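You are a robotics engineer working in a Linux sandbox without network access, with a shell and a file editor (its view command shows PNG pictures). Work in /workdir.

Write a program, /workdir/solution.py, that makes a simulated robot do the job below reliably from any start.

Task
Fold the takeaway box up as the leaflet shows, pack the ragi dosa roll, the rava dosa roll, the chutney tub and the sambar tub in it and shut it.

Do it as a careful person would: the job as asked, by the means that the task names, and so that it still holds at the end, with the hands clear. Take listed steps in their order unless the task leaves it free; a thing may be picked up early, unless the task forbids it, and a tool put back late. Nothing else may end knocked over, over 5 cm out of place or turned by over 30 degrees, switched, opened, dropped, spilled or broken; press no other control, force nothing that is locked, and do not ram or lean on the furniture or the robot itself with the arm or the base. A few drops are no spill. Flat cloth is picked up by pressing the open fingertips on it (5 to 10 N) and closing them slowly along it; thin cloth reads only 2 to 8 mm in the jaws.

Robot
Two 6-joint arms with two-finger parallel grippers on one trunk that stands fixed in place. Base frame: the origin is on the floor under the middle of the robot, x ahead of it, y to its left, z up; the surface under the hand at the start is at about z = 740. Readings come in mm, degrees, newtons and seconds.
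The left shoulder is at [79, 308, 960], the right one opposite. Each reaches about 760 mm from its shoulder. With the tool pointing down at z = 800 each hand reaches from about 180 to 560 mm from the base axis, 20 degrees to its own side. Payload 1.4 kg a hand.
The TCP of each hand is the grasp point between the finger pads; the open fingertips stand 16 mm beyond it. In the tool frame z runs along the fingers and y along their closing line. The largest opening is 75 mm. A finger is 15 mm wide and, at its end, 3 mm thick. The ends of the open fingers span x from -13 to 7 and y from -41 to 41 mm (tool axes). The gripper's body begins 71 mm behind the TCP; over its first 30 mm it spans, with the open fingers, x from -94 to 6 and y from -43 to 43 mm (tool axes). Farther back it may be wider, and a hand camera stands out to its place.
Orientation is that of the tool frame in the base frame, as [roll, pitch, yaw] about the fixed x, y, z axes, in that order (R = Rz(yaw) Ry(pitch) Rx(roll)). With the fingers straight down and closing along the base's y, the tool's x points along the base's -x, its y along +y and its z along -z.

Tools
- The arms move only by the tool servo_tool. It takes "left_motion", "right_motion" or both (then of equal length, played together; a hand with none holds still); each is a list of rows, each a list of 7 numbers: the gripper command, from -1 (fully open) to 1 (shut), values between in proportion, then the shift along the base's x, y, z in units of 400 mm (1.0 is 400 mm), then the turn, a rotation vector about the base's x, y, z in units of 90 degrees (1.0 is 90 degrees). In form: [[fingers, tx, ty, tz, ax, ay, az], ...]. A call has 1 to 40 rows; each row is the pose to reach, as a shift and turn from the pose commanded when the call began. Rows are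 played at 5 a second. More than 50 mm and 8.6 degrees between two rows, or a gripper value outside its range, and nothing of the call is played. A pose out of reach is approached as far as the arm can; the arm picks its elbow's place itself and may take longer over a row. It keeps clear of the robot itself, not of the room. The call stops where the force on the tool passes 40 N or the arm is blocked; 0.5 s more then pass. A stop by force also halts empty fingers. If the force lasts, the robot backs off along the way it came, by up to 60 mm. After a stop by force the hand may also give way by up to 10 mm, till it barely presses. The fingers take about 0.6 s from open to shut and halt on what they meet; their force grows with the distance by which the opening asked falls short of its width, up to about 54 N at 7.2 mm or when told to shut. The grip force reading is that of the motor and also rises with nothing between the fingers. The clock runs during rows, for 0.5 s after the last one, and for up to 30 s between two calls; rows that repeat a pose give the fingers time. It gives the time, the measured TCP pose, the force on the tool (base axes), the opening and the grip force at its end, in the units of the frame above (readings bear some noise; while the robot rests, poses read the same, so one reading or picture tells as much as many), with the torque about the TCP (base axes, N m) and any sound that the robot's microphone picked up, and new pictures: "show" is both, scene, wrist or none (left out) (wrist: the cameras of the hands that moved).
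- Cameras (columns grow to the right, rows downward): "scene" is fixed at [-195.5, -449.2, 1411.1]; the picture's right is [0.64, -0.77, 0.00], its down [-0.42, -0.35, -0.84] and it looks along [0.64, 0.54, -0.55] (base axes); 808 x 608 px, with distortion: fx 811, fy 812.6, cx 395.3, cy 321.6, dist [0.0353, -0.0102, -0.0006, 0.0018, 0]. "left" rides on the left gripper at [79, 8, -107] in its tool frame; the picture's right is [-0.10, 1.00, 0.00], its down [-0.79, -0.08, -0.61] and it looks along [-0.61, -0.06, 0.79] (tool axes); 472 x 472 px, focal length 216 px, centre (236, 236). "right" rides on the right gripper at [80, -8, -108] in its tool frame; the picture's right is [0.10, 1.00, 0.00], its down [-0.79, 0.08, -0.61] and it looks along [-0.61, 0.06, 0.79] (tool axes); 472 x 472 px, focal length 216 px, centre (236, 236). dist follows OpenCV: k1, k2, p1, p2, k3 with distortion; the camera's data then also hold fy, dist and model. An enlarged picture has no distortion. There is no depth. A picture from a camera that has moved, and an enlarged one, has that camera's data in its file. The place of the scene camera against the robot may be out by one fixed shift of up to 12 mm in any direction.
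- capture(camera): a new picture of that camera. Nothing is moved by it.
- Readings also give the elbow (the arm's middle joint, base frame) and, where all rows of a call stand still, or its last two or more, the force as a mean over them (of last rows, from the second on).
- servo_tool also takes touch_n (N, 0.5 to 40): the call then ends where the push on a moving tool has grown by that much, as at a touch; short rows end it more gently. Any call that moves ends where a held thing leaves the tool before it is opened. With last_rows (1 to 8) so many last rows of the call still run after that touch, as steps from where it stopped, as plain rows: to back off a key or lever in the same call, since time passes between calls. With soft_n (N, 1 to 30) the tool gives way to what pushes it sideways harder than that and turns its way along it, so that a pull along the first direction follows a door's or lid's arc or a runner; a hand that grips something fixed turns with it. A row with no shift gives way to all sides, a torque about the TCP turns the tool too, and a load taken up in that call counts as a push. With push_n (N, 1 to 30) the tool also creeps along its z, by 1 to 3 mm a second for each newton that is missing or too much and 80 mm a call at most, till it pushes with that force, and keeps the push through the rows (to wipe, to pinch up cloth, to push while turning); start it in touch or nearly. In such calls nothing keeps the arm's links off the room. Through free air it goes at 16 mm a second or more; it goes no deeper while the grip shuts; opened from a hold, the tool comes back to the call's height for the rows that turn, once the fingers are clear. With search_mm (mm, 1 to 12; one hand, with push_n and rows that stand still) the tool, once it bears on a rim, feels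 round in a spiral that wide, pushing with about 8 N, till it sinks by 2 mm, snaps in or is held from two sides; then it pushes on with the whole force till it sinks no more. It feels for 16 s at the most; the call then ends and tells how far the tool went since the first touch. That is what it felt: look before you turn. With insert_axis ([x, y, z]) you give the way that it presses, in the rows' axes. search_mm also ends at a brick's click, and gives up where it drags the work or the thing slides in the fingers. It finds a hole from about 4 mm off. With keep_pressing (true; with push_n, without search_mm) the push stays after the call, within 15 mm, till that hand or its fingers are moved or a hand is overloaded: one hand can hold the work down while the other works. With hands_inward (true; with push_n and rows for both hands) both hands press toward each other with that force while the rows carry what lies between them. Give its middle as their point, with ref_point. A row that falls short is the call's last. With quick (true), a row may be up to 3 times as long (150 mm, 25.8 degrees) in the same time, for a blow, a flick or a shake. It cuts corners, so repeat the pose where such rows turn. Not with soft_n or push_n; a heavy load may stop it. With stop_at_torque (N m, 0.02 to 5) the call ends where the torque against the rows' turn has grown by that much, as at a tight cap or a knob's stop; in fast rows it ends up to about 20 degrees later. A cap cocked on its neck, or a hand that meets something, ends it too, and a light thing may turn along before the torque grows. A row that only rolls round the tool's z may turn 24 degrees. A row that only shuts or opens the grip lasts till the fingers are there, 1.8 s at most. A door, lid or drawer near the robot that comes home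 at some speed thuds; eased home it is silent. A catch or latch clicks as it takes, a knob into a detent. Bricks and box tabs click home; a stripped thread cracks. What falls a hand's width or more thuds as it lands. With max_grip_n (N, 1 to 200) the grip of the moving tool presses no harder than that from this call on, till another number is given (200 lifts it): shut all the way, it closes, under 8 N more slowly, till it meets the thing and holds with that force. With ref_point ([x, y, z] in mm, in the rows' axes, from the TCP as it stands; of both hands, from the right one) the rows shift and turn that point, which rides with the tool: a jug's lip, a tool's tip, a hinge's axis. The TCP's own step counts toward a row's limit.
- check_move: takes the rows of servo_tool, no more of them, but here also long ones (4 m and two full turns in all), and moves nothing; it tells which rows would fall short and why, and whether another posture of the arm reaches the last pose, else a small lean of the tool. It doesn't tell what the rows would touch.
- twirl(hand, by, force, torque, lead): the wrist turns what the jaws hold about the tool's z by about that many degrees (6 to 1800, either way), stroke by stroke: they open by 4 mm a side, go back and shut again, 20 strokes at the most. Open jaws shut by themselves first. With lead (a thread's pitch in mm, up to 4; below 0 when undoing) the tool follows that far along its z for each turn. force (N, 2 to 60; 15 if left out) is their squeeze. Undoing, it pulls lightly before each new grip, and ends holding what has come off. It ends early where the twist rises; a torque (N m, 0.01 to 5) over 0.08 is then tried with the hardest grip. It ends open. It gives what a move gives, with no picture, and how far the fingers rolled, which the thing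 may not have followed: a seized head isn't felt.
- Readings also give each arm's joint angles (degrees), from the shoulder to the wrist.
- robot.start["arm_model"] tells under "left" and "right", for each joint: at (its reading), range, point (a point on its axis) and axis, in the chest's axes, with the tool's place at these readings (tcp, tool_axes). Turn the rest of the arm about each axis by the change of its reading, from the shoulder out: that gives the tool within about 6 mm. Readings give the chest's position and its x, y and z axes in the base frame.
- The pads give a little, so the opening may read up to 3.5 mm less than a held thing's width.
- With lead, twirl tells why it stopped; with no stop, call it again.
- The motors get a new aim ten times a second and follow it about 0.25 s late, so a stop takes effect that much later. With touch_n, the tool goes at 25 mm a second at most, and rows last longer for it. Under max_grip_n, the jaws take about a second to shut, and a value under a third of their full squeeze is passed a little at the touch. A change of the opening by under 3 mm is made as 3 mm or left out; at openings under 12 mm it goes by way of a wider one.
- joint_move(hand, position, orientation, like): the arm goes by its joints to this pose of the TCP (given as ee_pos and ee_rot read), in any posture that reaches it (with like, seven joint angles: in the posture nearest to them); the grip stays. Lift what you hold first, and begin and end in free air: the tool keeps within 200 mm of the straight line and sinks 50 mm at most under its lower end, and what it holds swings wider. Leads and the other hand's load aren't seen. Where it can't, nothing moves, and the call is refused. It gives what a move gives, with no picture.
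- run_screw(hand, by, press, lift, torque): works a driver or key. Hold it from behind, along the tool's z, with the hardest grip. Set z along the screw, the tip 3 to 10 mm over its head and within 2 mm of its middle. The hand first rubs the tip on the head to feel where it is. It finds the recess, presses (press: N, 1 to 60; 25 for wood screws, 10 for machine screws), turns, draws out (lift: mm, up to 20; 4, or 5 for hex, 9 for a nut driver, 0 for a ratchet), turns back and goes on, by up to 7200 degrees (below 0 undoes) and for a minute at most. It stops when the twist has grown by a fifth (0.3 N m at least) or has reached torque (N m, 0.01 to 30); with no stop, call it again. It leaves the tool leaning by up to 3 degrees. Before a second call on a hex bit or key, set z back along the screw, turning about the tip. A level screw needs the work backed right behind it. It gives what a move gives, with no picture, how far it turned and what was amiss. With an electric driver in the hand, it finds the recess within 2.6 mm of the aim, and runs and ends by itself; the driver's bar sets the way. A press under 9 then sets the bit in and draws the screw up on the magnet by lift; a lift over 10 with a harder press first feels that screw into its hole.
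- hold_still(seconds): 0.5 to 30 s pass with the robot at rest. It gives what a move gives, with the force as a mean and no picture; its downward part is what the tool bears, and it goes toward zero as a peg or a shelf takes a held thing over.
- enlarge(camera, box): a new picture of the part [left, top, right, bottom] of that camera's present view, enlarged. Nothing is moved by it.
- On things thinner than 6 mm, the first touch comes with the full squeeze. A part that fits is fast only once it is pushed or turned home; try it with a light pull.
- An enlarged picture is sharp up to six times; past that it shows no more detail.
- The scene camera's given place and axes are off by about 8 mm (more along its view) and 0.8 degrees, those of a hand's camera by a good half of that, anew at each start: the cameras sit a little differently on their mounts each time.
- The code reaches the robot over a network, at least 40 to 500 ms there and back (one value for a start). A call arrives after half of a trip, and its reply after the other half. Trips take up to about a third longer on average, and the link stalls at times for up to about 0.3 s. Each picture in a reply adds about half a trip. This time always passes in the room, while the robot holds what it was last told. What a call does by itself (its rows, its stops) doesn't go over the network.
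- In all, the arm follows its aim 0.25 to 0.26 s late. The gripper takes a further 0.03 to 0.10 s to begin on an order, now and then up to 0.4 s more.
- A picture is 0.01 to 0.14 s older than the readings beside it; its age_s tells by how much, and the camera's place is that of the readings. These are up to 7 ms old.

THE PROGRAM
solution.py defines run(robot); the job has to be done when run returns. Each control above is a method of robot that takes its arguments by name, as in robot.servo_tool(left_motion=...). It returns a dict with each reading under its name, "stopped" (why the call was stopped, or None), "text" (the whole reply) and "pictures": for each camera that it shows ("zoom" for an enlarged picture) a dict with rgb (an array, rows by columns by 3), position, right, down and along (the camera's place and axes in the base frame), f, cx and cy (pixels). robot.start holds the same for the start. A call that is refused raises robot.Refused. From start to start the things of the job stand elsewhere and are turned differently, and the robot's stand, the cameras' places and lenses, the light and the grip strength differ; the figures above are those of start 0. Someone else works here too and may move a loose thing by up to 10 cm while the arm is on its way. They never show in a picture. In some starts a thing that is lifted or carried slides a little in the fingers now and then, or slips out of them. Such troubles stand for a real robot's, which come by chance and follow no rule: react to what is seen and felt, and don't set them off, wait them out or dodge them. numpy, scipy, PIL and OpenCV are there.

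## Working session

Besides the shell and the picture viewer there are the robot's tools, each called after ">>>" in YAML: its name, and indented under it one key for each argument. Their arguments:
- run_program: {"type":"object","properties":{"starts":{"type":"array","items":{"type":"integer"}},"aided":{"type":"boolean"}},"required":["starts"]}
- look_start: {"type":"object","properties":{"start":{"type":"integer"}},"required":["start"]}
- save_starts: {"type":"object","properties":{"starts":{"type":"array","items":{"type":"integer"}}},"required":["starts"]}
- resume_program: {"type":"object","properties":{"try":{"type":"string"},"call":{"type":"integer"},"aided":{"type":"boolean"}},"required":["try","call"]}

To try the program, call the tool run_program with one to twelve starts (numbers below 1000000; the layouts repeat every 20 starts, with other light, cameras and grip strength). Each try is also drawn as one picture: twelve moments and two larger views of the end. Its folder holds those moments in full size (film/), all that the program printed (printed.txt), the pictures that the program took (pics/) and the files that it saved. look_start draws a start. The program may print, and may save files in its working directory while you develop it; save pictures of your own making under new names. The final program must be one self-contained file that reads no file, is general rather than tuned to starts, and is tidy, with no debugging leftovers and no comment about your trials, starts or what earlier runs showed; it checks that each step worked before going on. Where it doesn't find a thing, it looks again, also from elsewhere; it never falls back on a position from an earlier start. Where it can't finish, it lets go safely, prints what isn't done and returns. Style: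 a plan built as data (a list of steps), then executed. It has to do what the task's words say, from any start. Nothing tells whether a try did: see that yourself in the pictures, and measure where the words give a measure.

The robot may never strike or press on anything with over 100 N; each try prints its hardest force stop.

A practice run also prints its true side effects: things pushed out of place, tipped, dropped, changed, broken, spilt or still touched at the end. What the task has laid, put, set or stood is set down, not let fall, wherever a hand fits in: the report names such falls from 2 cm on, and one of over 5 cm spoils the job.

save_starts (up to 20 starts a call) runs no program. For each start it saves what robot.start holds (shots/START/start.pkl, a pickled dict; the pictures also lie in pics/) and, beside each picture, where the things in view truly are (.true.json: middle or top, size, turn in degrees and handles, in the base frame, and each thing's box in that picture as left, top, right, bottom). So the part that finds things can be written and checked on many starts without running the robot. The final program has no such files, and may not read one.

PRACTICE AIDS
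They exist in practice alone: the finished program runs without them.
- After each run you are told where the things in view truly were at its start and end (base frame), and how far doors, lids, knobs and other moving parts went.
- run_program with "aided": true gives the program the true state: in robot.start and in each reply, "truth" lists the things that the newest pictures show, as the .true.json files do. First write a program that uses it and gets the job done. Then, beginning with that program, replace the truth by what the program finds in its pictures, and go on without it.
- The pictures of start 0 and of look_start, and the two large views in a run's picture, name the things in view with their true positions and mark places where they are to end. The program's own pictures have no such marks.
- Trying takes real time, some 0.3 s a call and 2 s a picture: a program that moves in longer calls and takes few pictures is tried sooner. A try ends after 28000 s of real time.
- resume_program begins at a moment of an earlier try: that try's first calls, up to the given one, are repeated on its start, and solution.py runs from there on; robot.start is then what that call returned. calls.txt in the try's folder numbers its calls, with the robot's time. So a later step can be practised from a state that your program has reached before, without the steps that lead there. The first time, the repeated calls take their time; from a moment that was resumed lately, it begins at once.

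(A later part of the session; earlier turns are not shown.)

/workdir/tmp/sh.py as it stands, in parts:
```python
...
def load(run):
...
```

```bash
cd /workdir && grep -v "spot" runs/074_start21/detail.txt | awk '/arrange front/{f=1} f' | cut -c1-200 | head -48
```

```text
[306 t=678] arrange front wall [413.3   4.9 190. ] 29 None
[308 t=682] confirm [411.   3. 190.] [-10.1  -7.2   0.1] [0.77] [ 0.2 -0.2  0.   0.2  0.2  0.9] iw=5(-0) rs=93 rfe=90 rbe=88 ls=91 lfe=92(88) lbe=85
[309 t=684]    lane -139,19 F4,-2 lfe=88 ls=90 rfe=90 rs=90
[310 t=685]    lane -138,5 F3,-1 lfe=88 ls=90 rfe=90 rs=90
[311 t=686]    lane -137,3 F4,-3 lfe=88 ls=90 rfe=90 rs=90
[312 t=687]    lane -137,2 F6,-6 lfe=88 ls=90 rfe=90 rs=90
[313 t=688]    lane -136,7 F0,-0 lfe=88 ls=90 rfe=90 rs=90
[315 t=692] confirm [413.  11. 190.] [-8.4  1.5  0.1] [0.76] [-0.5  0.3 -0.1 -0.2 -0.8 -4. ] iw=5(-0) rs=93 rfe=90 rbe=88(92) ls=91 lfe=92(88) lbe=85
[319 t=698]    lane -99,8 F3,-2 lbe=83 lfe=88 ls=90 rbe=92 rfe=90 rs=83
[324 t=707] confirm [418.  11. 188.] [-4.1  0.8 -1.5] [0.67] [-0.6  0.2  0.1 -0.5  0.1 -4.8] iw=5(1) rs=92(89) rfe=90 rbe=88(92) ls=91 lfe=92(88) lbe=85
[328 t=714]    lane -98,12 F8,-3 fw=7 iw=3 lbe=83 lfe=88 ls=90 rbe=92 rfe=90 rs=89 wt=4
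[329 t=715]    lane -93,16 F13,-2 fw=2 iw=10 lbe=83 lfe=88 ls=90 rbe=92 rfe=90 rs=89 wt=10
[330 t=716]    lane -85,15 F18,-4 iw=13 lbe=83 lfe=88 ls=90 rbe=92 rfe=90 rs=89 wt=12
[331 t=718]    lane -77,12 F20,-4 iw=12 lbe=83 lfe=88 ls=90 rbe=92 rfe=90 rs=89 wt=11
[332 t=719]    lane -71,8 F23,-5 iw=10 lbe=83 lfe=88 ls=90 rbe=92 rfe=90 rs=89 wt=9
[333 t=720]    lane -69,6 F22,-1 iw=10 lbe=83 lfe=88 ls=90 rbe=92 rfe=90 rs=89 wt=8
[334 t=721]    lane -63,15 F25,-4 iw=16 lbe=83 lfe=88 ls=90 rbe=92 rfe=90 rs=89 wt=14
[335 t=722]    lane -25,38 F12,-3 fw=13 iw=56 lbe=83 lfe=88 ls=90 rbe=92 rfe=90 rs=89 wt=16
[336 t=723]    lane -4,45 F3,2 fw=17 iw=89 lbe=83 lfe=88 ls=90 rbe=92 rfe=90 rs=89 wt=16
[337 t=724]    lane -7,47 F2,3 fw=18 iw=86 lbe=83 lfe=88 ls=90 rbe=92 rfe=90 rs=89 wt=14
[338 t=726]    lane -8,62 F1,3 fw=12 iw=84 lbe=83 lfe=88 ls=90 rbe=92 rfe=90 rs=89 wt=12
[339 t=727]    lane 0,81 F-1,2 fw=5 iw=45 lbe=83 lfe=88 ls=90 rbe=92 rfe=90 rs=89 wt=3
[340 t=728]    lane 10,84 F0,0 fw=5 iw=45 lbe=83 lfe=88 ls=90 rbe=92 rfe=90 rs=89 wt=3
[341 t=729]    lane 18,79 F3,-2 fw=4 iw=45 lbe=83 lfe=88 ls=90 rbe=92 rfe=90 rs=89 wt=3
[342 t=730]    lane 28,68 F3,-2 fw=4 iw=45 lbe=83 lfe=88 ls=90 rbe=92 rfe=90 rs=89 wt=3
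[343 t=731]    lane 31,57 F3,-3 fw=4 iw=45 lbe=83 lfe=88 ls=90 rbe=92 rfe=90 rs=89 wt=3
[344 t=732]    lane 32,44 F1,-1 fw=4 iw=45 lbe=83 lfe=88 ls=90 rbe=92 rfe=90 rs=89 wt=3
[345 t=734]    lane 28,36 F1,-2 fw=4 iw=45 lbe=83 lfe=88 ls=90 rbe=92 rfe=90 rs=89 wt=3
[346 t=735]    lane 9,22 F0,-0 fw=4 iw=45 lbe=83 lfe=96 ls=90 rbe=92 rfe=90 rs=89 wt=3
[347 t=737]    lane 14,20 F0,-0 fw=4 iw=45 lbe=83 lfe=100 ls=90 rbe=92 rfe=90 rs=89 wt=3
[348 t=738]    lane 14,14 F0,1 fw=4 iw=45 lbe=83 lfe=112 ls=92 rbe=92 rfe=90 rs=89 wt=3
[349 t=739]    lane 15,10 F-0,0 fw=4 iw=45 lbe=83 lfe=116 ls=92 rbe=92 rfe=90 rs=89 wt=3
[350 t=740]    lane 15,10 F-0,0 fw=4 iw=45 lbe=83 lfe=116 ls=92 rbe=92 rfe=90 rs=89 wt=3
[351 t=742]    lane 12,8 F-0,3 fw=4 iw=45 lbe=83 lfe=100 ls=91 rbe=92 rfe=90 rs=89 wt=3
[352 t=743]    lane 12,8 F-0,4 fw=4 iw=45 lbe=83 lfe=88 ls=90 rbe=92 rfe=90 rs=89 wt=3
[353 t=744]    lane 11,9 F0,3 fw=4 iw=45 lbe=83 lfe=88 ls=90 rbe=92 rfe=90 rs=89 wt=3
[354 t=746]    lane 10,9 F0,3 fw=4 iw=45 lbe=83 lfe=88 ls=90 rbe=92 rfe=90 rs=89 wt=3
[355 t=747]    lane 9,3 F-0,-13 iw=45 lbe=83 lfe=88 ls=90 rbe=92 rfe=90 rs=89 wt=3
[356 t=749]    lane 9,3 F-0,-14 iw=45 lbe=83 lfe=88 ls=90 rbe=92 rfe=90 rs=89 wt=3
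[357 t=750]    lane 9,3 F-0,-15 iw=45 lbe=83 lfe=88 ls=90 rbe=92 rfe=90 rs=89 wt=3
[358 t=751]    lane 9,3 F0,-16 iw=45 lbe=83 lfe=88 ls=90 rbe=92 rfe=90 rs=89 wt=3
[359 t=753]    lane 8,7 F0,3 fw=2 iw=45 lbe=83 lfe=88 ls=90 rbe=92 rfe=90 rs=89 wt=3
[360 t=754]    lane -2,11 F0,2 fw=2 iw=45 lbe=83 lfe=88 ls=90 rbe=92 rfe=90 rs=89 wt=3
[361 t=756]    lane -5,72 F1,3 fw=2 iw=45 lbe=83 lfe=88 ls=90 rbe=92 rfe=90 rs=89 wt=3
[362 t=757]    lane 6,72 F1,3 fw=2 iw=45 lbe=83 lfe=88 ls=90 rbe=92 rfe=90 rs=89 wt=3
[363 t=758]    lane 8,54 F0,1 fw=2 iw=45 lbe=83 lfe=88 ls=90 rbe=92 rfe=90 rs=89 wt=3
[364 t=760]    lane 8,49 F0,-0 fw=2 iw=45 lbe=83 lfe=88 ls=90 rbe=92 rfe=90 rs=89 wt=3
[365 t=762]    lane 6,40 F0,-2 fw=2 iw=45 lbe=83 lfe=88 ls=90 rbe=92 rfe=90 rs=89 wt=3
```

```bash
cd /workdir && cat tmp/sh.py tmp/two.py tmp/wz.py | head -80
```

```text
"""load the shots of a run: views(run, a, b)"""
import sys,pickle,os,time
os.chdir('/workdir')
src=open('/workdir/solution.py').read(); G={}; exec(src,G); globals().update({k:v for k,v in G.items() if not k.startswith('__')})
def load(run):
    import glob
    f=glob.glob(f'runs/{run}*/shots.pkl' if '_' not in run else f'runs/{run}/shots.pkl')[0]; S=pickle.load(open(f,'rb'))
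    files=sorted(glob.glob(f[:-9]+'pics/*_left.png')+glob.glob(f[:-9]+'pics/*_right.png'),key=lambda p:int(os.path.basename(p).split('_')[0]))[-len(S):]
    class Lazy(dict):
        def __missing__(d,k): return cv2.imread(d['file'])[...,::-1]
    for s,p in zip(S,files):
        if 'rgb' not in s['args'][0]: s['args']=(Lazy(s['args'][0],file=p),*s['args'][1:])
    return S
def view(S,s):
    last=next(x for x in S if x['lens'] and len(x['lens'])==2 and x['n']>=s['n']) if any(x['lens'] and x['n']>=s['n'] for x in S) else S[-1]
    z=s['zeros'] if np.any(s['zeros']['left']) else next(x for x in S if np.any(x['zeros']['left']))['zeros']
    for h in HANDS: ZEROS[h][:]=z[h]
    return View(*s['args'],*last['lens'][s['args'][1]])
def views(S,a,b):
    return [view(S,s) for s in S if a<=s['n']<=b]
def draw(s,v,box=None,scale=1.5):
    im=np.ascontiguousarray(s['args'][0]['rgb'][...,::-1]); im=cv2.resize(im,None,fx=scale,fy=scale)
    if box is not None:
        _,_,px,_,ol=v.edges(*box.frames())
        for p,o in zip(px,ol): cv2.circle(im,(p*scale).astype(int).tolist(),1,(0,255,0) if o else (255,128,0),-1)
    cv2.putText(im,str(s['n'])+s['args'][1][0],(4,16),0,0.55,(255,255,255),2)
    return im
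def sheet(ims,cols,name='tmp/m.png'):
    while len(ims)%cols: ims.append(ims[0]*0)
    cv2.imwrite(name,np.vstack([np.hstack(ims[i:i+cols]) for i in range(0,len(ims),cols)]))
def tbox(s):
    k=s['known']; b=k['takeaway box']
    return Box(*b['centre'][:2],b['yaw'],740,{n:k[n]['now'] for n in NAMES if n in k and 'now' in k[n]})
if __name__=='__main__':
    S=load(sys.argv[1]); a,b=int(sys.argv[2]),int(sys.argv[3]); ims=[]
    sel=[s for s in S if a<=s['n']<=b]
    for i,s in enumerate(sel):
        v=view(S,s); fit=next((x['fit'] for x in S if x['n']>=s['n'] and 'fit' in x),None)
        box=fit and Box(*fit[0],740,fit[1])
        if box: refine(box,[v],(5,4,3),{},drift=0.1)
        ims.append(draw(s,v,box,float(sys.argv[4]) if len(sys.argv)>4 else 1))
    sheet(ims,min(len(ims),4 if len(ims)>4 else 2 if len(ims)==4 else 3))
import sys; sys.path.insert(0,'/workdir/tmp')
from sh import *
ims=[]
for a in sys.argv[2:]:
    run,n=a.split(':'); S=load(run); s=min(S,key=lambda s:abs(s['n']-int(n))); v=view(S,s)
    fit=next((x['fit'] for x in S if x['n']>=s['n'] and 'fit' in x),None); box=fit and Box(*fit[0],740,fit[1])
    if box: refine(box,[v],(5,4,3),{},drift=0.1)
    ims.append(draw(s,v,box,float(sys.argv[1])))
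sheet(ims,min(len(ims),3 if len(ims)!=4 else 2))
"""wz.py RUN t0 t1 : world tips, commands, box"""
import sys; sys.path.insert(0,'/workdir/tmp')
from sh import *
run,t0,t1=sys.argv[1],float(sys.argv[2]),float(sys.argv[3])
L=pickle.load(open(f'runs/{run}/log.pkl','rb')); S=load(run)
for h in HANDS: ZEROS[h][:]=S[-1]['zeros'][h]
for rows,r in L:
    if not t0<=r['t']<=t1: continue
    T={t['name'].replace('takeaway box ',''):t for t in r.get('truth',[])}; out=[]
    for h in rows:
        R=Rotation.from_euler('xyz',r[h+'_ee_rot'],degrees=True).as_matrix(); q=inverse(h,r[h+'_ee_pos']+R@TIP,R,true=False)[0]
        tip,R=forward(h,q)[:2]
        out.append(f"{h[0]} {tip.round().astype(int).tolist()} lag {(rows[h][-1][0]-tip).round().astype(int).tolist()} {angle_between(R,rows[h][-1][1]):.0f}deg w={r[h+'_width']:.0f} n={len(rows[h])}"+(f" q={np.degrees(q).round().astype(int).tolist()}" if len(sys.argv)>4 else ''))
    b=T.get('takeaway box')
    print('%.0f'%r['t'],*out,b and (*map(int,b['centre'][:2]),int(b['yaw']%360)),*['%s=%.0f'%(AB(n),T[n]['now']) for n in ('back wall','lid','left lid wing','right lid wing','lid flap') if n in T],r['stopped'] or '',r.get('heard') or '')
```

```bash
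cd /workdir && for d in runs/074_start* runs/072_start*; do echo -n "$(basename $d | cut -c1-3,10-) "; grep -v "spot" $d/detail.txt | awk '/arrange front/{f=1} f' | awk '/confirm/{c++; if(c<=4){match($0,/\] \[[^]]*\] \[/); printf "%s ", substr($0,RSTART+2,RLENGTH-4)}} /lane -9[0-9],1[0-9]/{g=1} g&&/lane/{n++; if(n<=7) printf "%s%s ",$4,$5} n>7{exit}' | sed 's/  */ /g'; echo; done
```

```text
07421 [-10.1 -7.2 0.1] [-8.4 1.5 0.1] [-4.1 0.8 -1.5] -98,12F8,-3 -93,16F13,-2 -85,15F18,-4 -77,12F20,-4 -71,8F23,-5 -69,6F22,-1 -63,15F25,-4 
07422 [ 9.7 -8.6 -1. ] [ 8.1 -10.6 -0.7] [ 6.7 -9.5 -0.6] [11.8 -7.8 -1.5] -93,18F3,0 -85,24F4,-0 -69,25F3,-0 -61,22F3,1 -55,22F7,-1 -42,25F8,-0 -21,38F3,2 
07423 [-7. -4.2 -0.8] [-9.4 0.8 -1.1] [-9.7 1.2 -1.4] -94,17F4,1 -86,23F5,0 -72,26F7,-2 -55,25F3,1 -50,24F5,-0 -39,28F5,0 -28,37F4,0 
07424 [ 4.1 -7.3 -0.1] [ 4.9 -7. -0.7] [-4.4 -2.2 -1. ] [-1. -2.2 -1.9] -94,15F3,0 -88,22F5,-0 -70,26F4,-0 -60,24F4,0 -48,23F3,1 -40,30F5,-0 -29,36F4,-0 
07427 [-5.9 5.2 0.4] [-5.1 3.7 -0.1] [-6.1 3.1 -0.6] [-4.9 4.2 -1. ] -92,18F3,1 -86,24F4,0 -73,25F6,-1 -59,23F4,0 -47,23F3,1 -39,29F3,2 -29,35F3,2 
07429 [-1.9 5.6 1.4] [-4. 6.9 0.6] [-4. 4.4 1. ] [-1.1 -1.4 1.3] -92,17F2,-2 -84,24F2,-2 -71,23F0,0 -57,27F1,-0 -47,26F2,-1 -38,30F2,-2 -28,36F1,-1 
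07431 [-1.6 -7.8 -0.7] [-3.8 -2.3 -1.1] [ 1. -1.2 -2.3] -94,16F4,1 -84,23F4,1 -74,27F7,-2 -55,23F2,2 -49,25F3,1 -40,29F4,0 -29,35F4,1 
07433 [ 6.7 -3.3 0.5] [ 6. -1.2 0. ] [ 3.6 -1.7 -0.6] [ 7.4 -3.2 -0.9] -95,16F4,-0 -87,22F5,-0 -73,26F6,-2 -62,22F6,-1 -49,23F7,-1 -38,27F5,1 -27,38F4,0 
07434 [-4.2 4. 0.6] [-1.8 5.1 0.6] [-0.4 4.5 0.9] -94,16F4,0 -85,24F4,-0 -73,25F6,-2 -59,24F5,-1 -47,25F5,-0 -39,30F6,-1 -27,36F4,-0 
07436 [2.8 3.2 0.7] [4.6 4.6 0. ] [6.9 5.9 0.1] [7.4 5.2 0.6] -96,13F3,1 -88,21F5,0 -70,26F5,-0 -60,23F4,0 -50,21F4,1 -41,29F6,-0 -26,36F3,2 
07438 [-16.8 6.7 2. ] [-5.4 9.2 1.9] [-5.1 8.8 1.6] -95,16F4,0 -90,23F9,-2 -65,27F4,-1 -58,25F4,-1 -48,23F4,-0 -40,29F5,-1 -29,35F4,-0 
07439 [-20.1 6.9 1.7] [-5.4 9.4 2.1] [-4. 8. 1.6] -94,17F4,1 -89,23F9,-2 -65,27F3,0 -57,26F2,-0 -52,22F5,-1 -38,30F4,-0 -29,36F4,0 
0720 [ 2.4 -6.2 -1.7] [ 3.6 -6.3 -0. ] [ 0. -5.5 -0.7] [-0.1 -5.1 -0.6] 
07210 [-0.3 -1.4 0.4] [0.6 1.6 0.3] [ 1.6 1.7 -0.4] -97,14F5,-0 -85,23F6,-0 -72,25F7,-1 -58,24F4,1 -52,24F8,-2 -41,28F9,-2 -24,38F4,0 
07212 [-7.7 -1.5 -0.3] [-12.1 -3.1 -0.4] [-10.2 -2.7 -0.7] [-7.4 -2.3 -0.5] -96,15F6,-2 -87,22F8,-3 -70,27F8,-3 -60,26F9,-3 -47,27F10,-4 -37,31F8,-2 -27,36F6,-1 
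07215 [-4.2 0.3 0.9] [-1.1 6.3 0.9] [ 3.4 7.2 -0.3] -94,18F5,-2 -84,23F5,-1 -72,27F7,-3 -55,25F3,-0 -47,25F3,0 -43,29F8,-3 -22,37F3,1 
07217 [-11.5 5.8 0.3] [-14.7 6. 1.2] [-13.7 3.8 1. ] -92,17F2,0 -85,23F3,1 -76,24F7,-2 -58,25F5,-1 -49,23F5,-1 -38,29F5,-1 -28,35F3,1 
0725 [-8.2 -5.3 -0.7] [-6.1 -6.7 -0.9] [-2.7 -6.3 -1.6] -94,17F3,0 -88,23F7,-1 -68,25F4,0 -62,24F5,-1 -50,22F6,-0 -39,30F6,-1 -26,37F4,0 
0726 [ 1.9 -6.4 -0.4] [ 1.7 -5.9 -0.2] [ 3.2 -2.7 0.1] [ 3.3 -0.2 -0.8] 
0728 [-0.5 6.5 0.7] [2.6 5.5 0.8] [-1.1 4.8 0.8] [0.8 5.5 0.8] 
```

```bash
cd /workdir && grep -v "lane" runs/074_start29/detail.txt | awk '/arrange ragi/{f=1} f' | cut -c1-170 | head -70
```

```text
[708 t=1395] arrange ragi dosa roll [358.1  15.8 291.3] 38 [365.   0. 270.]
[710 t=1402] confirm [359.  18. 291.] [-5.7  3.4  0.9] [0.75] [-0.3 -0.1 -0.  -0.1 -0.2  0.1] fw=92 wt=87(80) iw=89(99) bw=38 l=38 lf=68 rs=92 rlw=76 rfe=88 rbe=89 ls=91 
[716 t=1412] pack ragi dosa roll right 38 [-0.2  0.  -1. ]
[718 t=1416] spot ragi [ 400.  -345.9  173. ] 0.6
[720 t=1418] spot ragi [ 400.  -347.9  173. ] 0.62
[722 t=1423]   held 26 6
[725 t=1429] confirm [367.  -2. 271.] [-6.3  1.5  0.8] [0.79] [-0.2 -0.2 -0.  -0.2  0.1 -1.2] fw=92 wt=87(80) iw=89(99) bw=38 l=38 lf=68 rs=92 rlw=77(74) rfe=88 rbe=89 ls
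[727 t=1432]   at 26 [ 0.2  0.1 -0. ]
[736 t=1454] survey [367.  -0. 270.] [-5.9  2.9  0.5] [0.81, 0.71] fw=92 wt=88(80) iw=89 bw=37 l=38 lf=67 rs=94(90) rlw=76 rfe=87 rbe=88 ls=91 llw=74 lfe=87 lbe=83(86)
[742 t=1469] survey [368.   1. 271.] [-4.9  4.2  0.7] [0.8, 0.72, 0.84, 0.79] fw=91 wt=88(80) iw=90 bw=35 l=41 lf=64 rs=95(90) rlw=75 rfe=87 rbe=88 ls=91 llw=74 lfe=87 lb
[748 t=1495] survey [368.  -0. 271.] [-5.1  2.6  0.7] [0.81, 0.71, 0.83, 0.79, 0.77, 0.86] fw=92 wt=88(80) iw=89 bw=36 l=40 lf=68 rs=94(90) rlw=75 rfe=87 rbe=87 ls=91 llw
[748 t=1495] spot ragi [373.4 -50.8  91. ] 0.62
[748 t=1495] spot rava [ 341.3 -337.6  169.5] 0.52
[748 t=1495] spot chut [371.4 -46.4   0. ] 0.37
[748 t=1495] spot samb [558.  480.7   0. ] 0.55
[748 t=1495] 1495s rdr -5
[748 t=1495] arrange rava dosa roll [367.9  -0.4 270.7] 26 None
[748 t=1495] pack rava dosa roll right 22 [ 0.4  0.1 -0.9]
[750 t=1528] spot rava [ 344.1 -332.9  171. ] 0.79
[752 t=1530] spot rava [ 344.1 -332.6  171. ] 0.8
[754 t=1536]   held 0.0 21
[763 t=1558] survey [366.   2. 271.] [-6.6  4.6  0.8] [0.8, 0.82] fw=93 wt=88(80) iw=89 bw=36 l=39 lf=65 rs=95(90) rlw=74 rfe=87 rbe=86 ls=93(89) llw=73 lfe=87 lbe=83(86)
[763 t=1558] spot ragi [371.7 -49.7  90. ] 0.61
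[763 t=1558] spot rava [288.2  16.2   0. ] 0.52
[763 t=1558] spot chut [369.8 -47.2   0. ] 0.37
[763 t=1558] spot samb [ 388.9 -293.6    0. ] 0.08
[763 t=1558] 1558s rdr -96
[763 t=1558] arrange rava dosa roll [366.4   1.6 270.8] 19 None
[763 t=1558] pack rava dosa roll right 15 [ 0.2 -0.  -1. ]
[765 t=1563] spot rava [298.1  31.    0. ] 0.48
[767 t=1565] spot rava [298.2  24.3   0. ] 0.48
[769 t=1572]   held 10 7
[778 t=1594] survey [386.   1. 270.] [-6.   5.2  1.2] [0.77, 0.79] fw=92 wt=88(81) iw=90 bw=33 l=37 lf=68 rs=96(90) rlw=75 rfe=86(90) rbe=87 ls=92(89) llw=75(72) lfe=87(9
[778 t=1594] spot ragi [386.2 -50.3  89.5] 0.64
[778 t=1594] spot rava [309.6  17.4   0. ] 0.5
[778 t=1594] spot chut [385.8 -46.9   0. ] 0.37
[778 t=1594] spot samb [ 389.9 -293.6    0. ] 0.06
[780 t=1598] spot rava [306.8  24.4   0. ] 0.51
[781 t=1601] 1601s rdr -104
[781 t=1601] arrange rava dosa roll [386.    1.2 270.2] 22 None
[781 t=1601] pack rava dosa roll right 18 [ 0.2 -0.  -1. ]
[783 t=1605] spot rava [314.9  30.2   0. ] 0.49
[785 t=1607] spot rava [315.7  27.6   0. ] 0.51
[787 t=1613]   held 10 7
[796 t=1635] survey [405.   0. 270.] [-6.1  3.4  1.2] [0.75, 0.77] fw=92 wt=88(81) iw=90(98) bw=33 l=37 lf=67 rs=95(90) rlw=77(73) rfe=86(90) rbe=86 ls=91 llw=74 lfe=87 l
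[796 t=1635] spot ragi [401.8 -50.5  91. ] 0.59
[796 t=1635] spot rava [329.9  26.8   0. ] 0.48
[796 t=1635] spot chut [470.5 545.3   0. ] 0.43
[796 t=1635] spot samb [558.  481.1   0. ] 0.57
[798 t=1639] spot rava [941.   28.9   0. ] 0.57
[799 t=1642] 1642s rdr -1000
[799 t=1642] arrange None [404.9   0.4 270.2] 0.0 None
[805 t=1688] survey [405.  -1. 270.] [-5.7  2.3  1. ] [0.8, 0.74] fw=92 wt=88(81) iw=89 bw=35 l=35 lf=68 rs=93(90) rlw=75 rfe=86(90) rbe=87 ls=91 llw=73 lfe=87(90) lbe=83
[811 t=1703] survey [406.   1. 270.] [-5.3  3.9  1. ] [0.81, 0.7, 0.88, 0.77] fw=91 wt=88(81) iw=90 bw=38 l=31 lf=70 rs=93(90) rlw=77(73) rfe=87(90) rbe=87 ls=91 llw=74 l
[817 t=1730] survey [406.   0. 270.] [-5.3  3.   1. ] [0.81, 0.71, 0.88, 0.77, 0.76, 0.85] fw=91 wt=88(81) iw=90(98) bw=38 l=32 lf=70 rs=93(90) rlw=76 rfe=86(90) rbe=87 l
[817 t=1730] spot ragi [401.9 -52.7  89.5] 0.59
[817 t=1730] spot rava [328.9  18.8   0. ] 0.45
[817 t=1730] spot chut [401.6 -44.9   0. ] 0.37
[817 t=1730] spot samb [558.8 479.    0. ] 0.55
[817 t=1730] 1730s rdr -1000
[817 t=1730] arrange None [405.7   0.  270. ] 0.0 None
[823 t=1776] survey [405.   2. 270.] [-6.4  5.1  1.4] [0.81, 0.84] fw=92 wt=88(81) iw=90(98) bw=37 l=33 lf=67 rs=94(90) rlw=75 rfe=86(90) rbe=87 ls=91 llw=74 lfe=86(90) l
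[823 t=1776] spot ragi [400.6 -51.   89.5] 0.58
[823 t=1776] spot rava [325.7  20.9   0. ] 0.45
[823 t=1776] spot chut [400.2 -46.2   0. ] 0.36
[823 t=1776] spot samb [343.2 -57.2   0. ] 0.06
[823 t=1776] 1776s rdr -1000
```

```bash
cd /workdir && cat s/d_eyes.py
```

```text
# ------------------------------------------------------------------ seeing

TABLE = 740.0
CAMERA = np.array([79.5, 0, -123.5])  # from the fingertips, in the tool's axes
FINGERTIPS = np.array([[5.5, -39, -2.5], [5.5, 39, -2.5]])  # where that camera sees the open fingers end
HAND_ERROR = np.array([0.7, 0.7, 0.7, 3, 3, 3])  # turn and shift that the joints' zeros leave unexplained
CARD_COLOUR = np.array([0.145, 0.255, np.log(180)])
ZERO_ERROR = np.radians([0.7, 0.8, 1, 2.5, 2.5, 4])
COLOURS = {"table": (0.6, 0.1, 0.25, 0.22), "green": (-0.5, 0.8, 0.35, 0.5), "orange": (0.56, 0.95, 0.22, 0.58),
           "golden": (0.31, 0.62, 0.17, 0.22), "brown": (0.235, 0.235, 0.065, 0.09), "steel": (0.05, 0.11, 0.09, 0.1)}


def ramp(value, low, high):
    return np.clip((value - low) / (high - low), 0, 1)


def edge_table():
    """Points along the panels' edges, and the half planes that bound each panel."""
    points, fences = [], np.zeros((len(NAMES), 6, 3))
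    for index, (parent, crease, away, outline) in enumerate(PANELS.values()):
        outline = np.array(outline, float)
        for k, (a, b) in enumerate(zip(outline, np.roll(outline, -1, axis=0))):
            out = unit((b - a)[::-1] * [1, -1])
            out *= np.sign(out @ (a - outline.mean(axis=0)))
            fences[index, k] = *out, out @ a
            if parent is None or abs((a - crease) @ away) + abs((b - crease) @ away) > 1:
                count = int(norm(b - a) / 8)
                points += [(index, *(a + (b - a) * (i + 0.5) / count), *unit(b - a)) for i in range(count)]
    points = np.array(points)
    return points[:, 0].astype(int), points[:, 1:3], points[:, 3:], fences


EDGE_PANEL, EDGE_POINT, EDGE_WAY, FENCES = edge_table()
CORNERS = np.array([(outline + outline[-1:] * 2)[:6] for _, _, _, outline in PANELS.values()])
HANGS_ON = np.eye(len(NAMES), dtype=bool)
for child, parent in enumerate(PARENTS):
    HANGS_ON[child] |= HANGS_ON[parent]


def sample(image, pixels):
    pixels = np.asarray(pixels, np.float32) - 0.5
    return cv2.remap(image, pixels.reshape(len(pixels), -1, 2), None, cv2.INTER_LINEAR).reshape(pixels.shape[:-1])


def colours(picture):
    """For each pixel, as logarithms: red over green, green over blue, and brightness."""
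    rgb = picture["rgb"].astype(np.float32)
    if picture.get("dist") is not None:
        lens = np.array([[picture["f"], 0, picture["cx"]], [0, picture.get("fy", picture["f"]), picture["cy"]], [0, 0, 1]])
        rgb = cv2.undistort(rgb, lens, np.array(picture["dist"], float))
    light = np.log(cv2.GaussianBlur(rgb, (0, 0), 0.8) + 4)
    return np.dstack([light[..., :2] - light[..., 1:], light.max(axis=-1)])


def tint_of(pictures):
    """A camera's colour cast: first guessed from the grey gripper, then told by the card."""
    pixels = np.array([colours(picture) for picture in pictures])
    card = np.median(pixels[:, 330:460, 190:290], axis=(0, 1, 2)) + CARD_COLOUR
    pixels = pixels[:, :240:2, ::2]
    for _ in range(4):
        near = pixels[(norm((pixels - card)[..., :2]) < 0.08) & (pixels[..., 2] > np.log(100))]
        card = np.median(near, axis=0) if len(near) > 500 else np.r_[card[:2], CARD_COLOUR[2]]
    return card - CARD_COLOUR


class View:
    """A picture from a hand's camera, sorted by colour, with the place from which it was taken."""

    def __init__(self, picture, hand, q, other_arm, tint, mount):
        self.f, self.centre = picture["f"], np.array([picture["cx"], picture["cy"]], float)
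        tip, R = forward(hand, q, true=False)[:2]
        self.hand, self.q, self.mount, self.error = hand, q, mount, np.zeros(6)
        self.offset, self.facing = (picture["position"] - tip) @ R, [picture[k] for k in ("right", "down", "along")] @ R
        self.shift(0)

        red, yellow, bright = np.moveaxis(colours(picture) - tint, -1, 0).astype(np.float32, order="C")
        shade = ramp(bright, np.log(150), np.log(100))
        self.red, self.yellow = red, yellow
        self.card = ramp(yellow - 0.09 * shade, 0.15, 0.22) * ramp(red - 0.3 * yellow, 0.42, 0.2) * ramp(red, -0.08, 0.06)
        boxed = cv2.morphologyEx(self.card + self.like("green") + self.like("orange"), cv2.MORPH_CLOSE, np.ones((27, 27)))
        self.verdict = self.card - (1 - self.card) * np.maximum(boxed < 0.5, self.like("table"))
        self.slopes = [cv2.Sobel(bright, -1, dx, 1 - dx) / 8 for dx in (1, 0)]

        self.dark = (np.hypot(red, yellow - 0.03) < 0.19) & (bright < np.log(105))
        self.hidden = cv2.morphologyEx(self.dark.astype(np.uint8), cv2.MORPH_OPEN, np.ones((3, 3)))
        self.hide(other_arm, RADII + 6)

    def hide(self, centres, radii):
        """Leave out what these balls cover."""
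        for pixel, depth, radius in zip(*self.project(centres), np.resize(radii, len(centres))):
            if depth > radius:
                cv2.circle(self.hidden, pixel.astype(int).tolist(), int(radius * self.f / depth), 1, -1)
        self.clear = 1 - cv2.dilate(self.hidden, np.ones((7, 7))).astype(np.float32)
        self.votes = cv2.resize(self.verdict * (1 - self.hidden), None, fx=0.25, fy=0.25, interpolation=cv2.INTER_AREA)

    def shift(self, change):
        """Correct the hand's pose: a turn about its fingertips (degrees) and a shift."""
        self.error = self.error + change
        tip, R, self.joint_points, self.joint_axes = forward(self.hand, self.q)
        self.tip, self.R = tip + self.error[3:], Rotation.from_rotvec(self.error[:3], degrees=True).as_matrix() @ R
        self.eye, self.axes = self.tip + self.R @ (self.offset + self.mount), self.facing @ self.R.T

    def like(self, colour):
        red, yellow, red_spread, yellow_spread = COLOURS[colour]
        return ramp(np.hypot((self.red - red) / red_spread, (self.yellow - yellow) / yellow_spread), 1.3, 0.7)

    def project(self, points):
        seen = (points - self.eye) @ self.axes.T
        return self.centre + self.f * seen[..., :2] / np.maximum(seen[..., 2:], 1), seen[..., 2]

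    def rays(self, pixels):
        return (pixels - self.centre) / self.f @ self.axes[:2] + self.axes[2]

    def mount_error(self):
        """How far the camera sits from its given place, told by where the open fingertips show."""
        lines, sums = [], []
        for fingertip in self.tip + FINGERTIPS @ self.R.T:
            left, top = self.project(fingertip)[0].astype(int) - 26
            rows, columns = np.nonzero(self.hidden[top:top + 52, left:left + 52])
            if not len(rows) or rows.min() < 2:
                return np.full(3, np.nan)
            top += rows.min() - 2
            rows, columns = np.nonzero(self.dark[top:top + 20, left:left + 52])
            end = [left + columns[rows <= rows.min() + 1].mean() + 0.5, top + rows.min()]
            ray = unit(self.rays(np.array(end)))
            lines.append(np.eye(3) - np.outer(ray, ray))
            sums.append(lines[-1] @ (fingertip - self.eye))
        return self.mount + np.linalg.solve(sum(lines), sum(sums)) @ self.R

    def cast(self, shifts, axes, pixels):
        """Which panel each pixel shows (-1 for none), and at what depth."""
        eye = np.einsum("pk,pkj->pj", self.eye - shifts, axes)[:, None]
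        rays = self.rays(pixels) @ axes
        depth = -eye[..., 2] / (rays[..., 2] + 1e-9)
        flat = eye[..., :2] + times(depth, rays[..., :2])
        inside = (flat @ np.swapaxes(FENCES[..., :2], 1, 2) <= FENCES[:, None, :, 2] + 1).all(axis=-1)
        depth = np.where(inside & (depth > 0), depth, 1e6)
        return np.where(depth.min(axis=0) < 1e6, depth.argmin(axis=0), -1), depth.min(axis=0)

    def edges(self, shifts, axes):
        """The box's edges that should show: panel, point, pixel, direction across, and whether it is an outline."""
        points = shifts[EDGE_PANEL] + np.einsum("nij,nj->ni", axes[EDGE_PANEL, :, :2], EDGE_POINT)
        pixels, depth = self.project(points)
        keep = (depth > 30) & (np.abs(pixels - self.centre) < self.centre - 4).all(axis=1)
        keep &= sample(self.clear, pixels) > 0.5
        panel, points, pixels, depth = EDGE_PANEL[keep], points[keep], pixels[keep], depth[keep]
        ways = np.einsum("nij,nj->ni", axes[panel, :, :2], EDGE_WAY[keep])
        across = unit((self.project(points + ways)[0] - pixels + 1e-9)[:, ::-1] * [1, -1])
        shown, reach = self.cast(shifts, axes, np.concatenate([pixels, pixels + 3 * across, pixels - 3 * across]))
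        _, ahead, behind = shown.reshape(3, -1)
        outline = (ahead < 0) != (behind < 0)
        tilt = np.abs(dot(axes[ahead, :, 2], axes[behind, :, 2]))
        step = np.maximum(*(np.abs(dot(points - shifts[beside], axes[beside, :, 2])) for beside in (ahead, behind)))
        keep = (reach[:len(depth)] > depth - 4) & (outline | (tilt < cos(30)) | (step > 5))
        across *= np.where(behind < 0, -1, 1)[:, None]
        faces = axes[panel, :, 2] * CARD / 2
        points = points + times(outline * np.sign(dot(self.project(points + faces)[0] - pixels, across)), faces)
        return panel[keep], points[keep], self.project(points[keep])[0], across[keep], outline[keep]

    def contrast(self, pixels, across, outline, reach):
        """How much each edge shows at each whole offset within reach."""
        if not len(pixels):
            return np.zeros((0, 2 * reach + 1))
        line = pixels[:, None] + np.arange(-reach - 3, reach + 4)[:, None] * across[:, None]
        slope = np.abs(sum(sample(image, line) * across[:, k:k + 1] for k, image in enumerate(self.slopes)))
        crease = np.tanh(cv2.filter2D(slope, -1, np.array([[1, 2, 3, 2, 1]]) / 9) / 0.05)
        card = sample(self.card, line)
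        rim = cv2.filter2D(card, -1, np.array([[1, 2, 3, 0, -3, -2, -1]]) / 6)
        inner = crease * cv2.filter2D(card, -1, np.ones((1, 7)) / 7)
        return (np.where(outline[:, None], rim, inner) * sample(self.clear, line))[:, 3:-3]

    def support(self, shifts, axes):
        """How well each of the box's edges shows just where it should, and which of them are outlines."""
        _, _, pixels, across, outline = self.edges(shifts, axes)
        return (self.contrast(pixels, across, outline, 2) * [0.8, 1, 1, 1, 0.8]).max(axis=1), outline

    def cover(self, shifts, axes):
        """The votes within the box's silhouette: 1 for card, -1 for something else, 0 where the robot is."""
        mask = np.zeros(self.votes.shape, np.uint8)
        pixels, depth = self.project(shifts[:, None] + CORNERS @ np.swapaxes(axes[..., :2], 1, 2))
        for outline in (pixels.clip(-8000, 8000) * 4 - 8).astype(np.int32)[depth.min(axis=1) > 5]:
            cv2.fillConvexPoly(mask, outline, 1, shift=4)
        return self.votes[mask > 0]


def refine(box, views, reaches, slack, drift=40.0, learn=False):
    """Move the box, its creases and the cameras till the model's edges lie on those in the pictures.

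    slack: how far each crease may be off; drift: how far the box may be; learn: find the joints' zeros too.
    """
    start = np.r_[box.origin[:2], box.yaw, [box.angles[name] for name in NAMES]]
    spreads = np.r_[drift, drift, drift / 2.5, [slack.get(name, 0.7) for name in NAMES],
                    np.tile(ZERO_ERROR, 2), np.tile(HAND_ERROR, len(views))]
    now, zeros = start.copy(), len(start)
    for reach in reaches:
        shifts, axes = box.frames()
        hinges, lines = shifts + np.einsum("pij,pj->pi", axes, CREASES), np.einsum("pij,pj->pi", axes, CREASE_LINES)
        lines[0] = 0
        normal = np.diag(spreads ** -2)
        pull = -np.concatenate([now - start, *ZEROS.values()] + [view.error for view in views]) / spreads ** 2
        for k, view in enumerate(views):
            panel, points, pixels, across, outline = view.edges(shifts, axes)
            contrast = view.contrast(pixels, across, outline, reach)
            offsets = np.arange(-reach, reach + 1)
            peak = np.argmax(contrast * (1 - 0.5 * np.abs(offsets) / reach), axis=1)
            near = np.maximum(contrast - 0.5 * contrast.max(axis=1, initial=0)[:, None], 0)
            near *= np.abs(offsets - offsets[peak, None]) <= 2
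            miss = near @ offsets / (near.sum(axis=1) + 1e-6)
            weight = ramp(contrast[np.arange(len(peak)), peak], 0.25, 0.7) * np.where(outline, 1, 0.4 * (reach < 9))
            weight /= (1 + (3 * miss / reach) ** 2) * (2 + reach / 3) ** 2
            sideways = across @ view.axes[:2] - times(dot(across, pixels - view.centre) / view.f, view.axes[2])
            gain = times(view.f / view.project(points)[1], sideways)

            def swing(pivots, directions):
                return dot(np.cross(points[:, None] - pivots, gain[:, None]), directions)

            J = np.zeros((len(panel), len(spreads)))
            J[:, :3] = np.c_[gain[:, :2], np.radians(swing(box.origin, UP))]
            J[:, 3:zeros] = np.radians(swing(hinges, lines)) * HANGS_ON[panel]
            J[:, zeros + 6 * HANDS.index(view.hand):][:, :6] = -swing(view.joint_points, view.joint_axes) * learn
            J[:, zeros + 12 + 6 * k:][:, :6] = -np.c_[np.radians(swing(view.tip, np.eye(3))), gain]
            normal += J.T @ times(weight, J)
            pull += J.T @ (weight * miss)
        change = np.linalg.solve(normal, pull)
        now += change[:zeros]
        parts = change[zeros:].reshape(-1, 6)
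        for hand, part in zip(HANDS, parts):
            ZEROS[hand] += part * learn
        for view, part in zip(views, parts[2:]):
            view.shift(part)
        box = Box(*now[:3], box.origin[2], dict(zip(NAMES, now[3:])))
    return box


def calibrate(box, views):
    """Fit the box and the joints' zeros, afresh, to pictures from many postures."""
    for zeros in ZEROS.values():
        zeros[:] = 0
    for view in views:
        view.shift(-view.error)
    return refine(box, views, (24, 16, 16, 12, 12, 8, 8, 5, 4, 3, 3), {}, learn=True)


def overlap(box, views):
    return sum(view.cover(*box.frames()).sum() for view in views)


def likeness(box, views):
    return overlap(box, views) + sum(3 * np.sum(view.support(*box.frames())[0] - 0.35) for view in views)


def fits(box, view):
    """How well a picture bears the box out, from 0 to 1; a picture that shows none of it says nothing against it."""
    votes, (support, outline) = view.cover(*box.frames()), view.support(*box.frames())
    return min((votes.sum() + 40) / (np.abs(votes).sum() + 40), (support[outline].sum() + 8) / (outline.sum() + 8))


def slide(box, views):
    """Shift and turn the box, in ever smaller steps, till it covers the most card."""
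    for step in np.repeat((48, 24, 12, 6), 3):
        moves = np.array(list(itertools.product((0, -step, step), repeat=3))) * [1, 1, 0.25]
        box = max((box.moved(*box.place + move) for move in moves), key=lambda box: overlap(box, views))
    return box


FRONT_CREASES = {"front wall": range(0, 91, 10), "wall top": (0, 30, 55, 75, 90), "inner wall": (0, 30, 50, 70, 90)}
BACK_CREASES = {"back wall": range(0, 91, 6), "lid": range(-10, 96, 5)}
LID_CREASES = [{"back wall": range(30, 93, 5), "lid": range(20, 97, 4)}] + [
    {name: range(10, 111, 5)} for name in ("left lid wing", "right lid wing", "lid flap")]
ALL_CREASES = [BACK_CREASES, FRONT_CREASES] + [
    {name: range(-80, 161, 5)} for name in NAMES[1:] if name not in {**BACK_CREASES, **FRONT_CREASES}]


def scan(box, views, loose):
    """Try the loose creases at all their angles. loose: groups of {crease: angles} that are tried together."""
    for group in loose:
        options = [box] + [box.folded(dict(zip(group, angles))) for angles in itertools.product(*group.values())]
        options[1:] = sorted(options[1:], key=lambda box: -overlap(box, views))[:60]
        box = options[np.argmax([likeness(option, views) + 6 * (option is box) for option in options])]
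    return box


def find_again(guesses, views, loose):
    """The box as the pictures show it, from guesses of its place and its creases, the likeliest first."""
    slack = {**dict.fromkeys(NAMES, 2.0), **{name: 10.0 for group in loose for name in group}}
    found = []
    for guess, sliding in [(guesses[0], False)] + [(guess, True) for guess in guesses]:
        for view in views:
            view.shift(-view.error)
        box = scan(slide(guess, views) if sliding else guess, views, loose)
        box = scan(refine(slide(box, views) if sliding else box, views, (14, 10, 7, 5), slack), views, loose)
        box = refine(box, views, (8, 5, 4, 3), slack)
        found.append((likeness(box, views), box))
        if all(fits(box, view) > 0.8 for view in views):
            break
    return refine(max(found, key=lambda pair: pair[0])[1], views, (4, 3, 3), slack)


# The table as seen from above.
GRAIN = 4.0
GRID = np.stack(np.meshgrid(np.arange(60, 960, GRAIN), np.arange(-760, 760, GRAIN), indexing="ij"), axis=-1)


def from_above(views, layer, height):
    """A colour layer of the pictures, laid on a level plane; near pictures count most."""
    points, total, weight = np.dstack([GRID, np.full(GRID.shape[:2], height)]), 0, 1e-3
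    for view in views:
        pixels, depth = view.project(points)
        share = sample(view.clear, pixels) * (depth > 0) * (300 / norm(points - view.eye)) ** 4
        total, weight = total + share * sample(layer(view).astype(np.float32), pixels), weight + share
    return (total / weight).astype(np.float32)


def stencil(reach, shape):
    """A function of a thing's own (u, v), drawn at the grid's grain."""
    line = GRAIN * np.arange(-(reach // GRAIN), reach // GRAIN + 1)
    return shape(*np.meshgrid(line, line, indexing="ij")).astype(np.float32)


def match(pairs, yaws):
    """The (x, y, yaw) at which stencils lie best on their maps, and how well."""
    best = (-np.inf, None)
    for yaw in yaws:
        score = 0
        for layer, shape in pairs:
            spin = cv2.getRotationMatrix2D((len(shape) // 2,) * 2, float(yaw), 1)
            score = score + cv2.filter2D(layer, -1, cv2.warpAffine(shape, spin, shape.shape), borderType=cv2.BORDER_CONSTANT)
        if score.max() > best[0]:
            row, column = np.unravel_index(np.argmax(score), score.shape)
            near = np.s_[max(row - 2, 0):row + 3, max(column - 2, 0):column + 3]
            peak = np.maximum(score[near] - score.max() + 0.1 * abs(score.max()), 1e-9)
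            best = (score.max(), np.r_[np.tensordot(peak, GRID[near]) / peak.sum(), yaw])
    return best[1], best[0]


def inside_less_round(inside, round_):
    return inside / inside.sum() - round_ / round_.sum()


def blank_shape(u, v):
    beyond = np.stack([u, v], axis=-1) @ FENCES[:, None, :, :2].swapaxes(2, 3) - FENCES[:, None, None, :, 2]
    beyond = beyond.max(axis=-1).min(axis=0)
    return inside_less_round(beyond < 3, (beyond >= 3) & (beyond < 30))


def lid_shape(u, v):
    return inside_less_round(np.abs(np.hypot(u, v) - 21) < 6, np.abs(np.hypot(u, v) - 36) < 5)


def band_shape(u, v):
    return inside_less_round((np.abs(u) < 15) & (np.abs(v) < 15), np.abs(np.hypot(u, v) - 30) < 6)


def roll_shape(u, v):
    beyond = np.maximum(np.abs(u) - 16, np.abs(v) - 70)
    return inside_less_round((beyond < -1) & (np.abs(v) > 22), np.abs(beyond - 8) < 5)


def platter_shape(u, v):
    beyond = np.maximum(np.abs(u) - 62, np.abs(v) - 92)
    return inside_less_round(beyond < 0, np.abs(beyond - 12) < 9)


ROLL, TUB, PLATTER = (32, 140, 25), (56, 56, 28), (125, 185, 8)
# name: size, height at which it shows, and the colours that it shows, each with its weight and shape
LOOKS = {
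    "ragi dosa roll": (ROLL, 21, [("green", 0.3, band_shape), ("brown", 0.7, roll_shape)]),
    "rava dosa roll": (ROLL, 21, [("green", 0.3, band_shape), ("golden", 0.7, roll_shape)]),
    "chutney tub": (TUB, 28, [("green", 1, lid_shape)]),
    "sambar tub": (TUB, 28, [("orange", 1, lid_shape)]),
    "platter": (PLATTER, 6, [("table", -0.7, platter_shape), ("steel", 0.6, platter_shape)]),
}


class Thing:
    """A roll, a tub or the platter: where it lies; a roll's length is square to its yaw."""

    def __init__(self, name, x, y, yaw, bottom):
        self.size, self.yaw, self.foot = np.array(LOOKS[name][0], float), yaw, np.array([x, y, bottom])
        local = np.array(list(itertools.product(*(np.linspace(-s / 2, s / 2, int(s / 12) + 2) for s in self.size))))
        if "tub" in name:
            local[:, :2] *= np.minimum(1, self.size[0] / 2 / (norm(local[:, :2]) + 1e-6))[:, None]
        self.points = self.foot + UP * self.size[2] / 2 + local @ turn(UP, yaw).T


def spot(name, views):
    """Where the pictures show a thing, as (x, y, yaw), and how surely."""
    size, height, marks = LOOKS[name]
    pairs = [(weight * from_above(views, lambda view: view.like(colour), TABLE + height), stencil(size[1] * 0.6 + 25, shape))
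             for colour, weight, shape in marks]
    pose, score = match(pairs, [0] if size is TUB else range(0, 180, 8))
    return match(pairs, pose[2] + np.arange(-6, 6.1, 1.5)) if size is not TUB else (pose, score)


def read_table(views, taken):
    """The x of the table's near edge, and points on whatever stands up behind the things that are known."""
    table = from_above(views, lambda view: view.like("table"), TABLE) > 0.4
    table = cv2.morphologyEx(table.astype(np.uint8), cv2.MORPH_OPEN, np.ones((3, 3)))
    labels, stats = cv2.connectedComponentsWithStats(table)[1:3]
    table = table * (stats[labels, cv2.CC_STAT_AREA] > 1500)
    top = cv2.fillConvexPoly(np.zeros_like(table), cv2.convexHull(cv2.findNonZero(table)), 1)
    edge = GRID[np.argmax(top.sum(axis=1) > 0.6 * top.sum(axis=1).max()), 0, 0]
    strange = cv2.erode(top, np.ones((9, 9))) & (1 - table) & (GRID[..., 0] > edge + 250)
    strange = cv2.morphologyEx(strange & (cKDTree(taken[:, :2]).query(GRID)[0] > 14), cv2.MORPH_OPEN, np.ones((9, 9)))
    columns = np.nonzero(strange.any(axis=0))[0][::3]
    foot = np.c_[GRID[np.argmax(strange[:, columns], axis=0), columns], np.full(len(columns), TABLE)]
    return edge, np.vstack([foot + rise * np.array([0.3, 0, 1]) for rise in range(0, 300, 15)])
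```

```bash
cd /workdir && python3 - <<'E'
import pickle,numpy as np
L=pickle.load(open('runs/074_start29/log.pkl','rb'))
for rows,r in L:
    if 1515<r['t']<1545:
        T={t['name']:t for t in r.get('truth',[])}
        print(round(r['t'],1),list(rows),np.round(r['right_ee_pos']),round(r['right_width']),np.round(r['right_wrist_force']),T.get('rava dosa roll',{}).get('centre'),T.get('rava dosa roll',{}).get('yaw'))
E
python3 tmp/wz.py 074_start29 1526 1538 | cut -c1-90
```

```text
1528.0 ['right'] [ 319. -345.  830.] 50 [ 2. -1. -0.] [343.0, -336.0, 756.0] 169.0
1529.7 ['right'] [ 331. -337.  811.] 50 [-2. -0.  0.] [343.0, -336.0, 756.0] 169.0
1531.8 ['right'] [ 334. -336.  774.] 50 [-1. -0.  2.] [343.0, -336.0, 756.0] 169.0
1535.8 ['right'] [ 337. -337.  774.] 0 [-0. -1.  2.] [363.0, -339.0, 756.0] 172.0
1537.2 ['right'] [ 337. -340.  774.] 0 [ 0.  0. -0.] [363.0, -339.0, 756.0] 172.0
1539.0 ['right'] [ 303. -348.  839.] 0 [ 0.  0. -3.] [363.0, -339.0, 756.0] 172.0
1542.5 ['right'] [ 289. -398.  918.] 0 [-3.  2. -1.] [363.0, -339.0, 756.0] 172.0
1528 r [328, -343, 816] lag [1, 1, 0] 0deg w=50 n=14 (373, -3, 270) rlw=73  
1530 r [340, -335, 797] lag [1, 1, 2] 0deg w=50 n=3 (373, -3, 270) rlw=73  
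1532 r [344, -334, 760] lag [1, 1, 0] 0deg w=50 n=5 (373, -3, 270) bw=41 rlw=73  
1536 r [347, -335, 761] lag [-2, 2, -1] 1deg w=0 n=9 (373, -3, 270) bw=41 rlw=73  
1537 r [346, -337, 760] lag [1, 2, 0] 0deg w=0 n=4 (373, -3, 270) bw=41 rlw=73  
```

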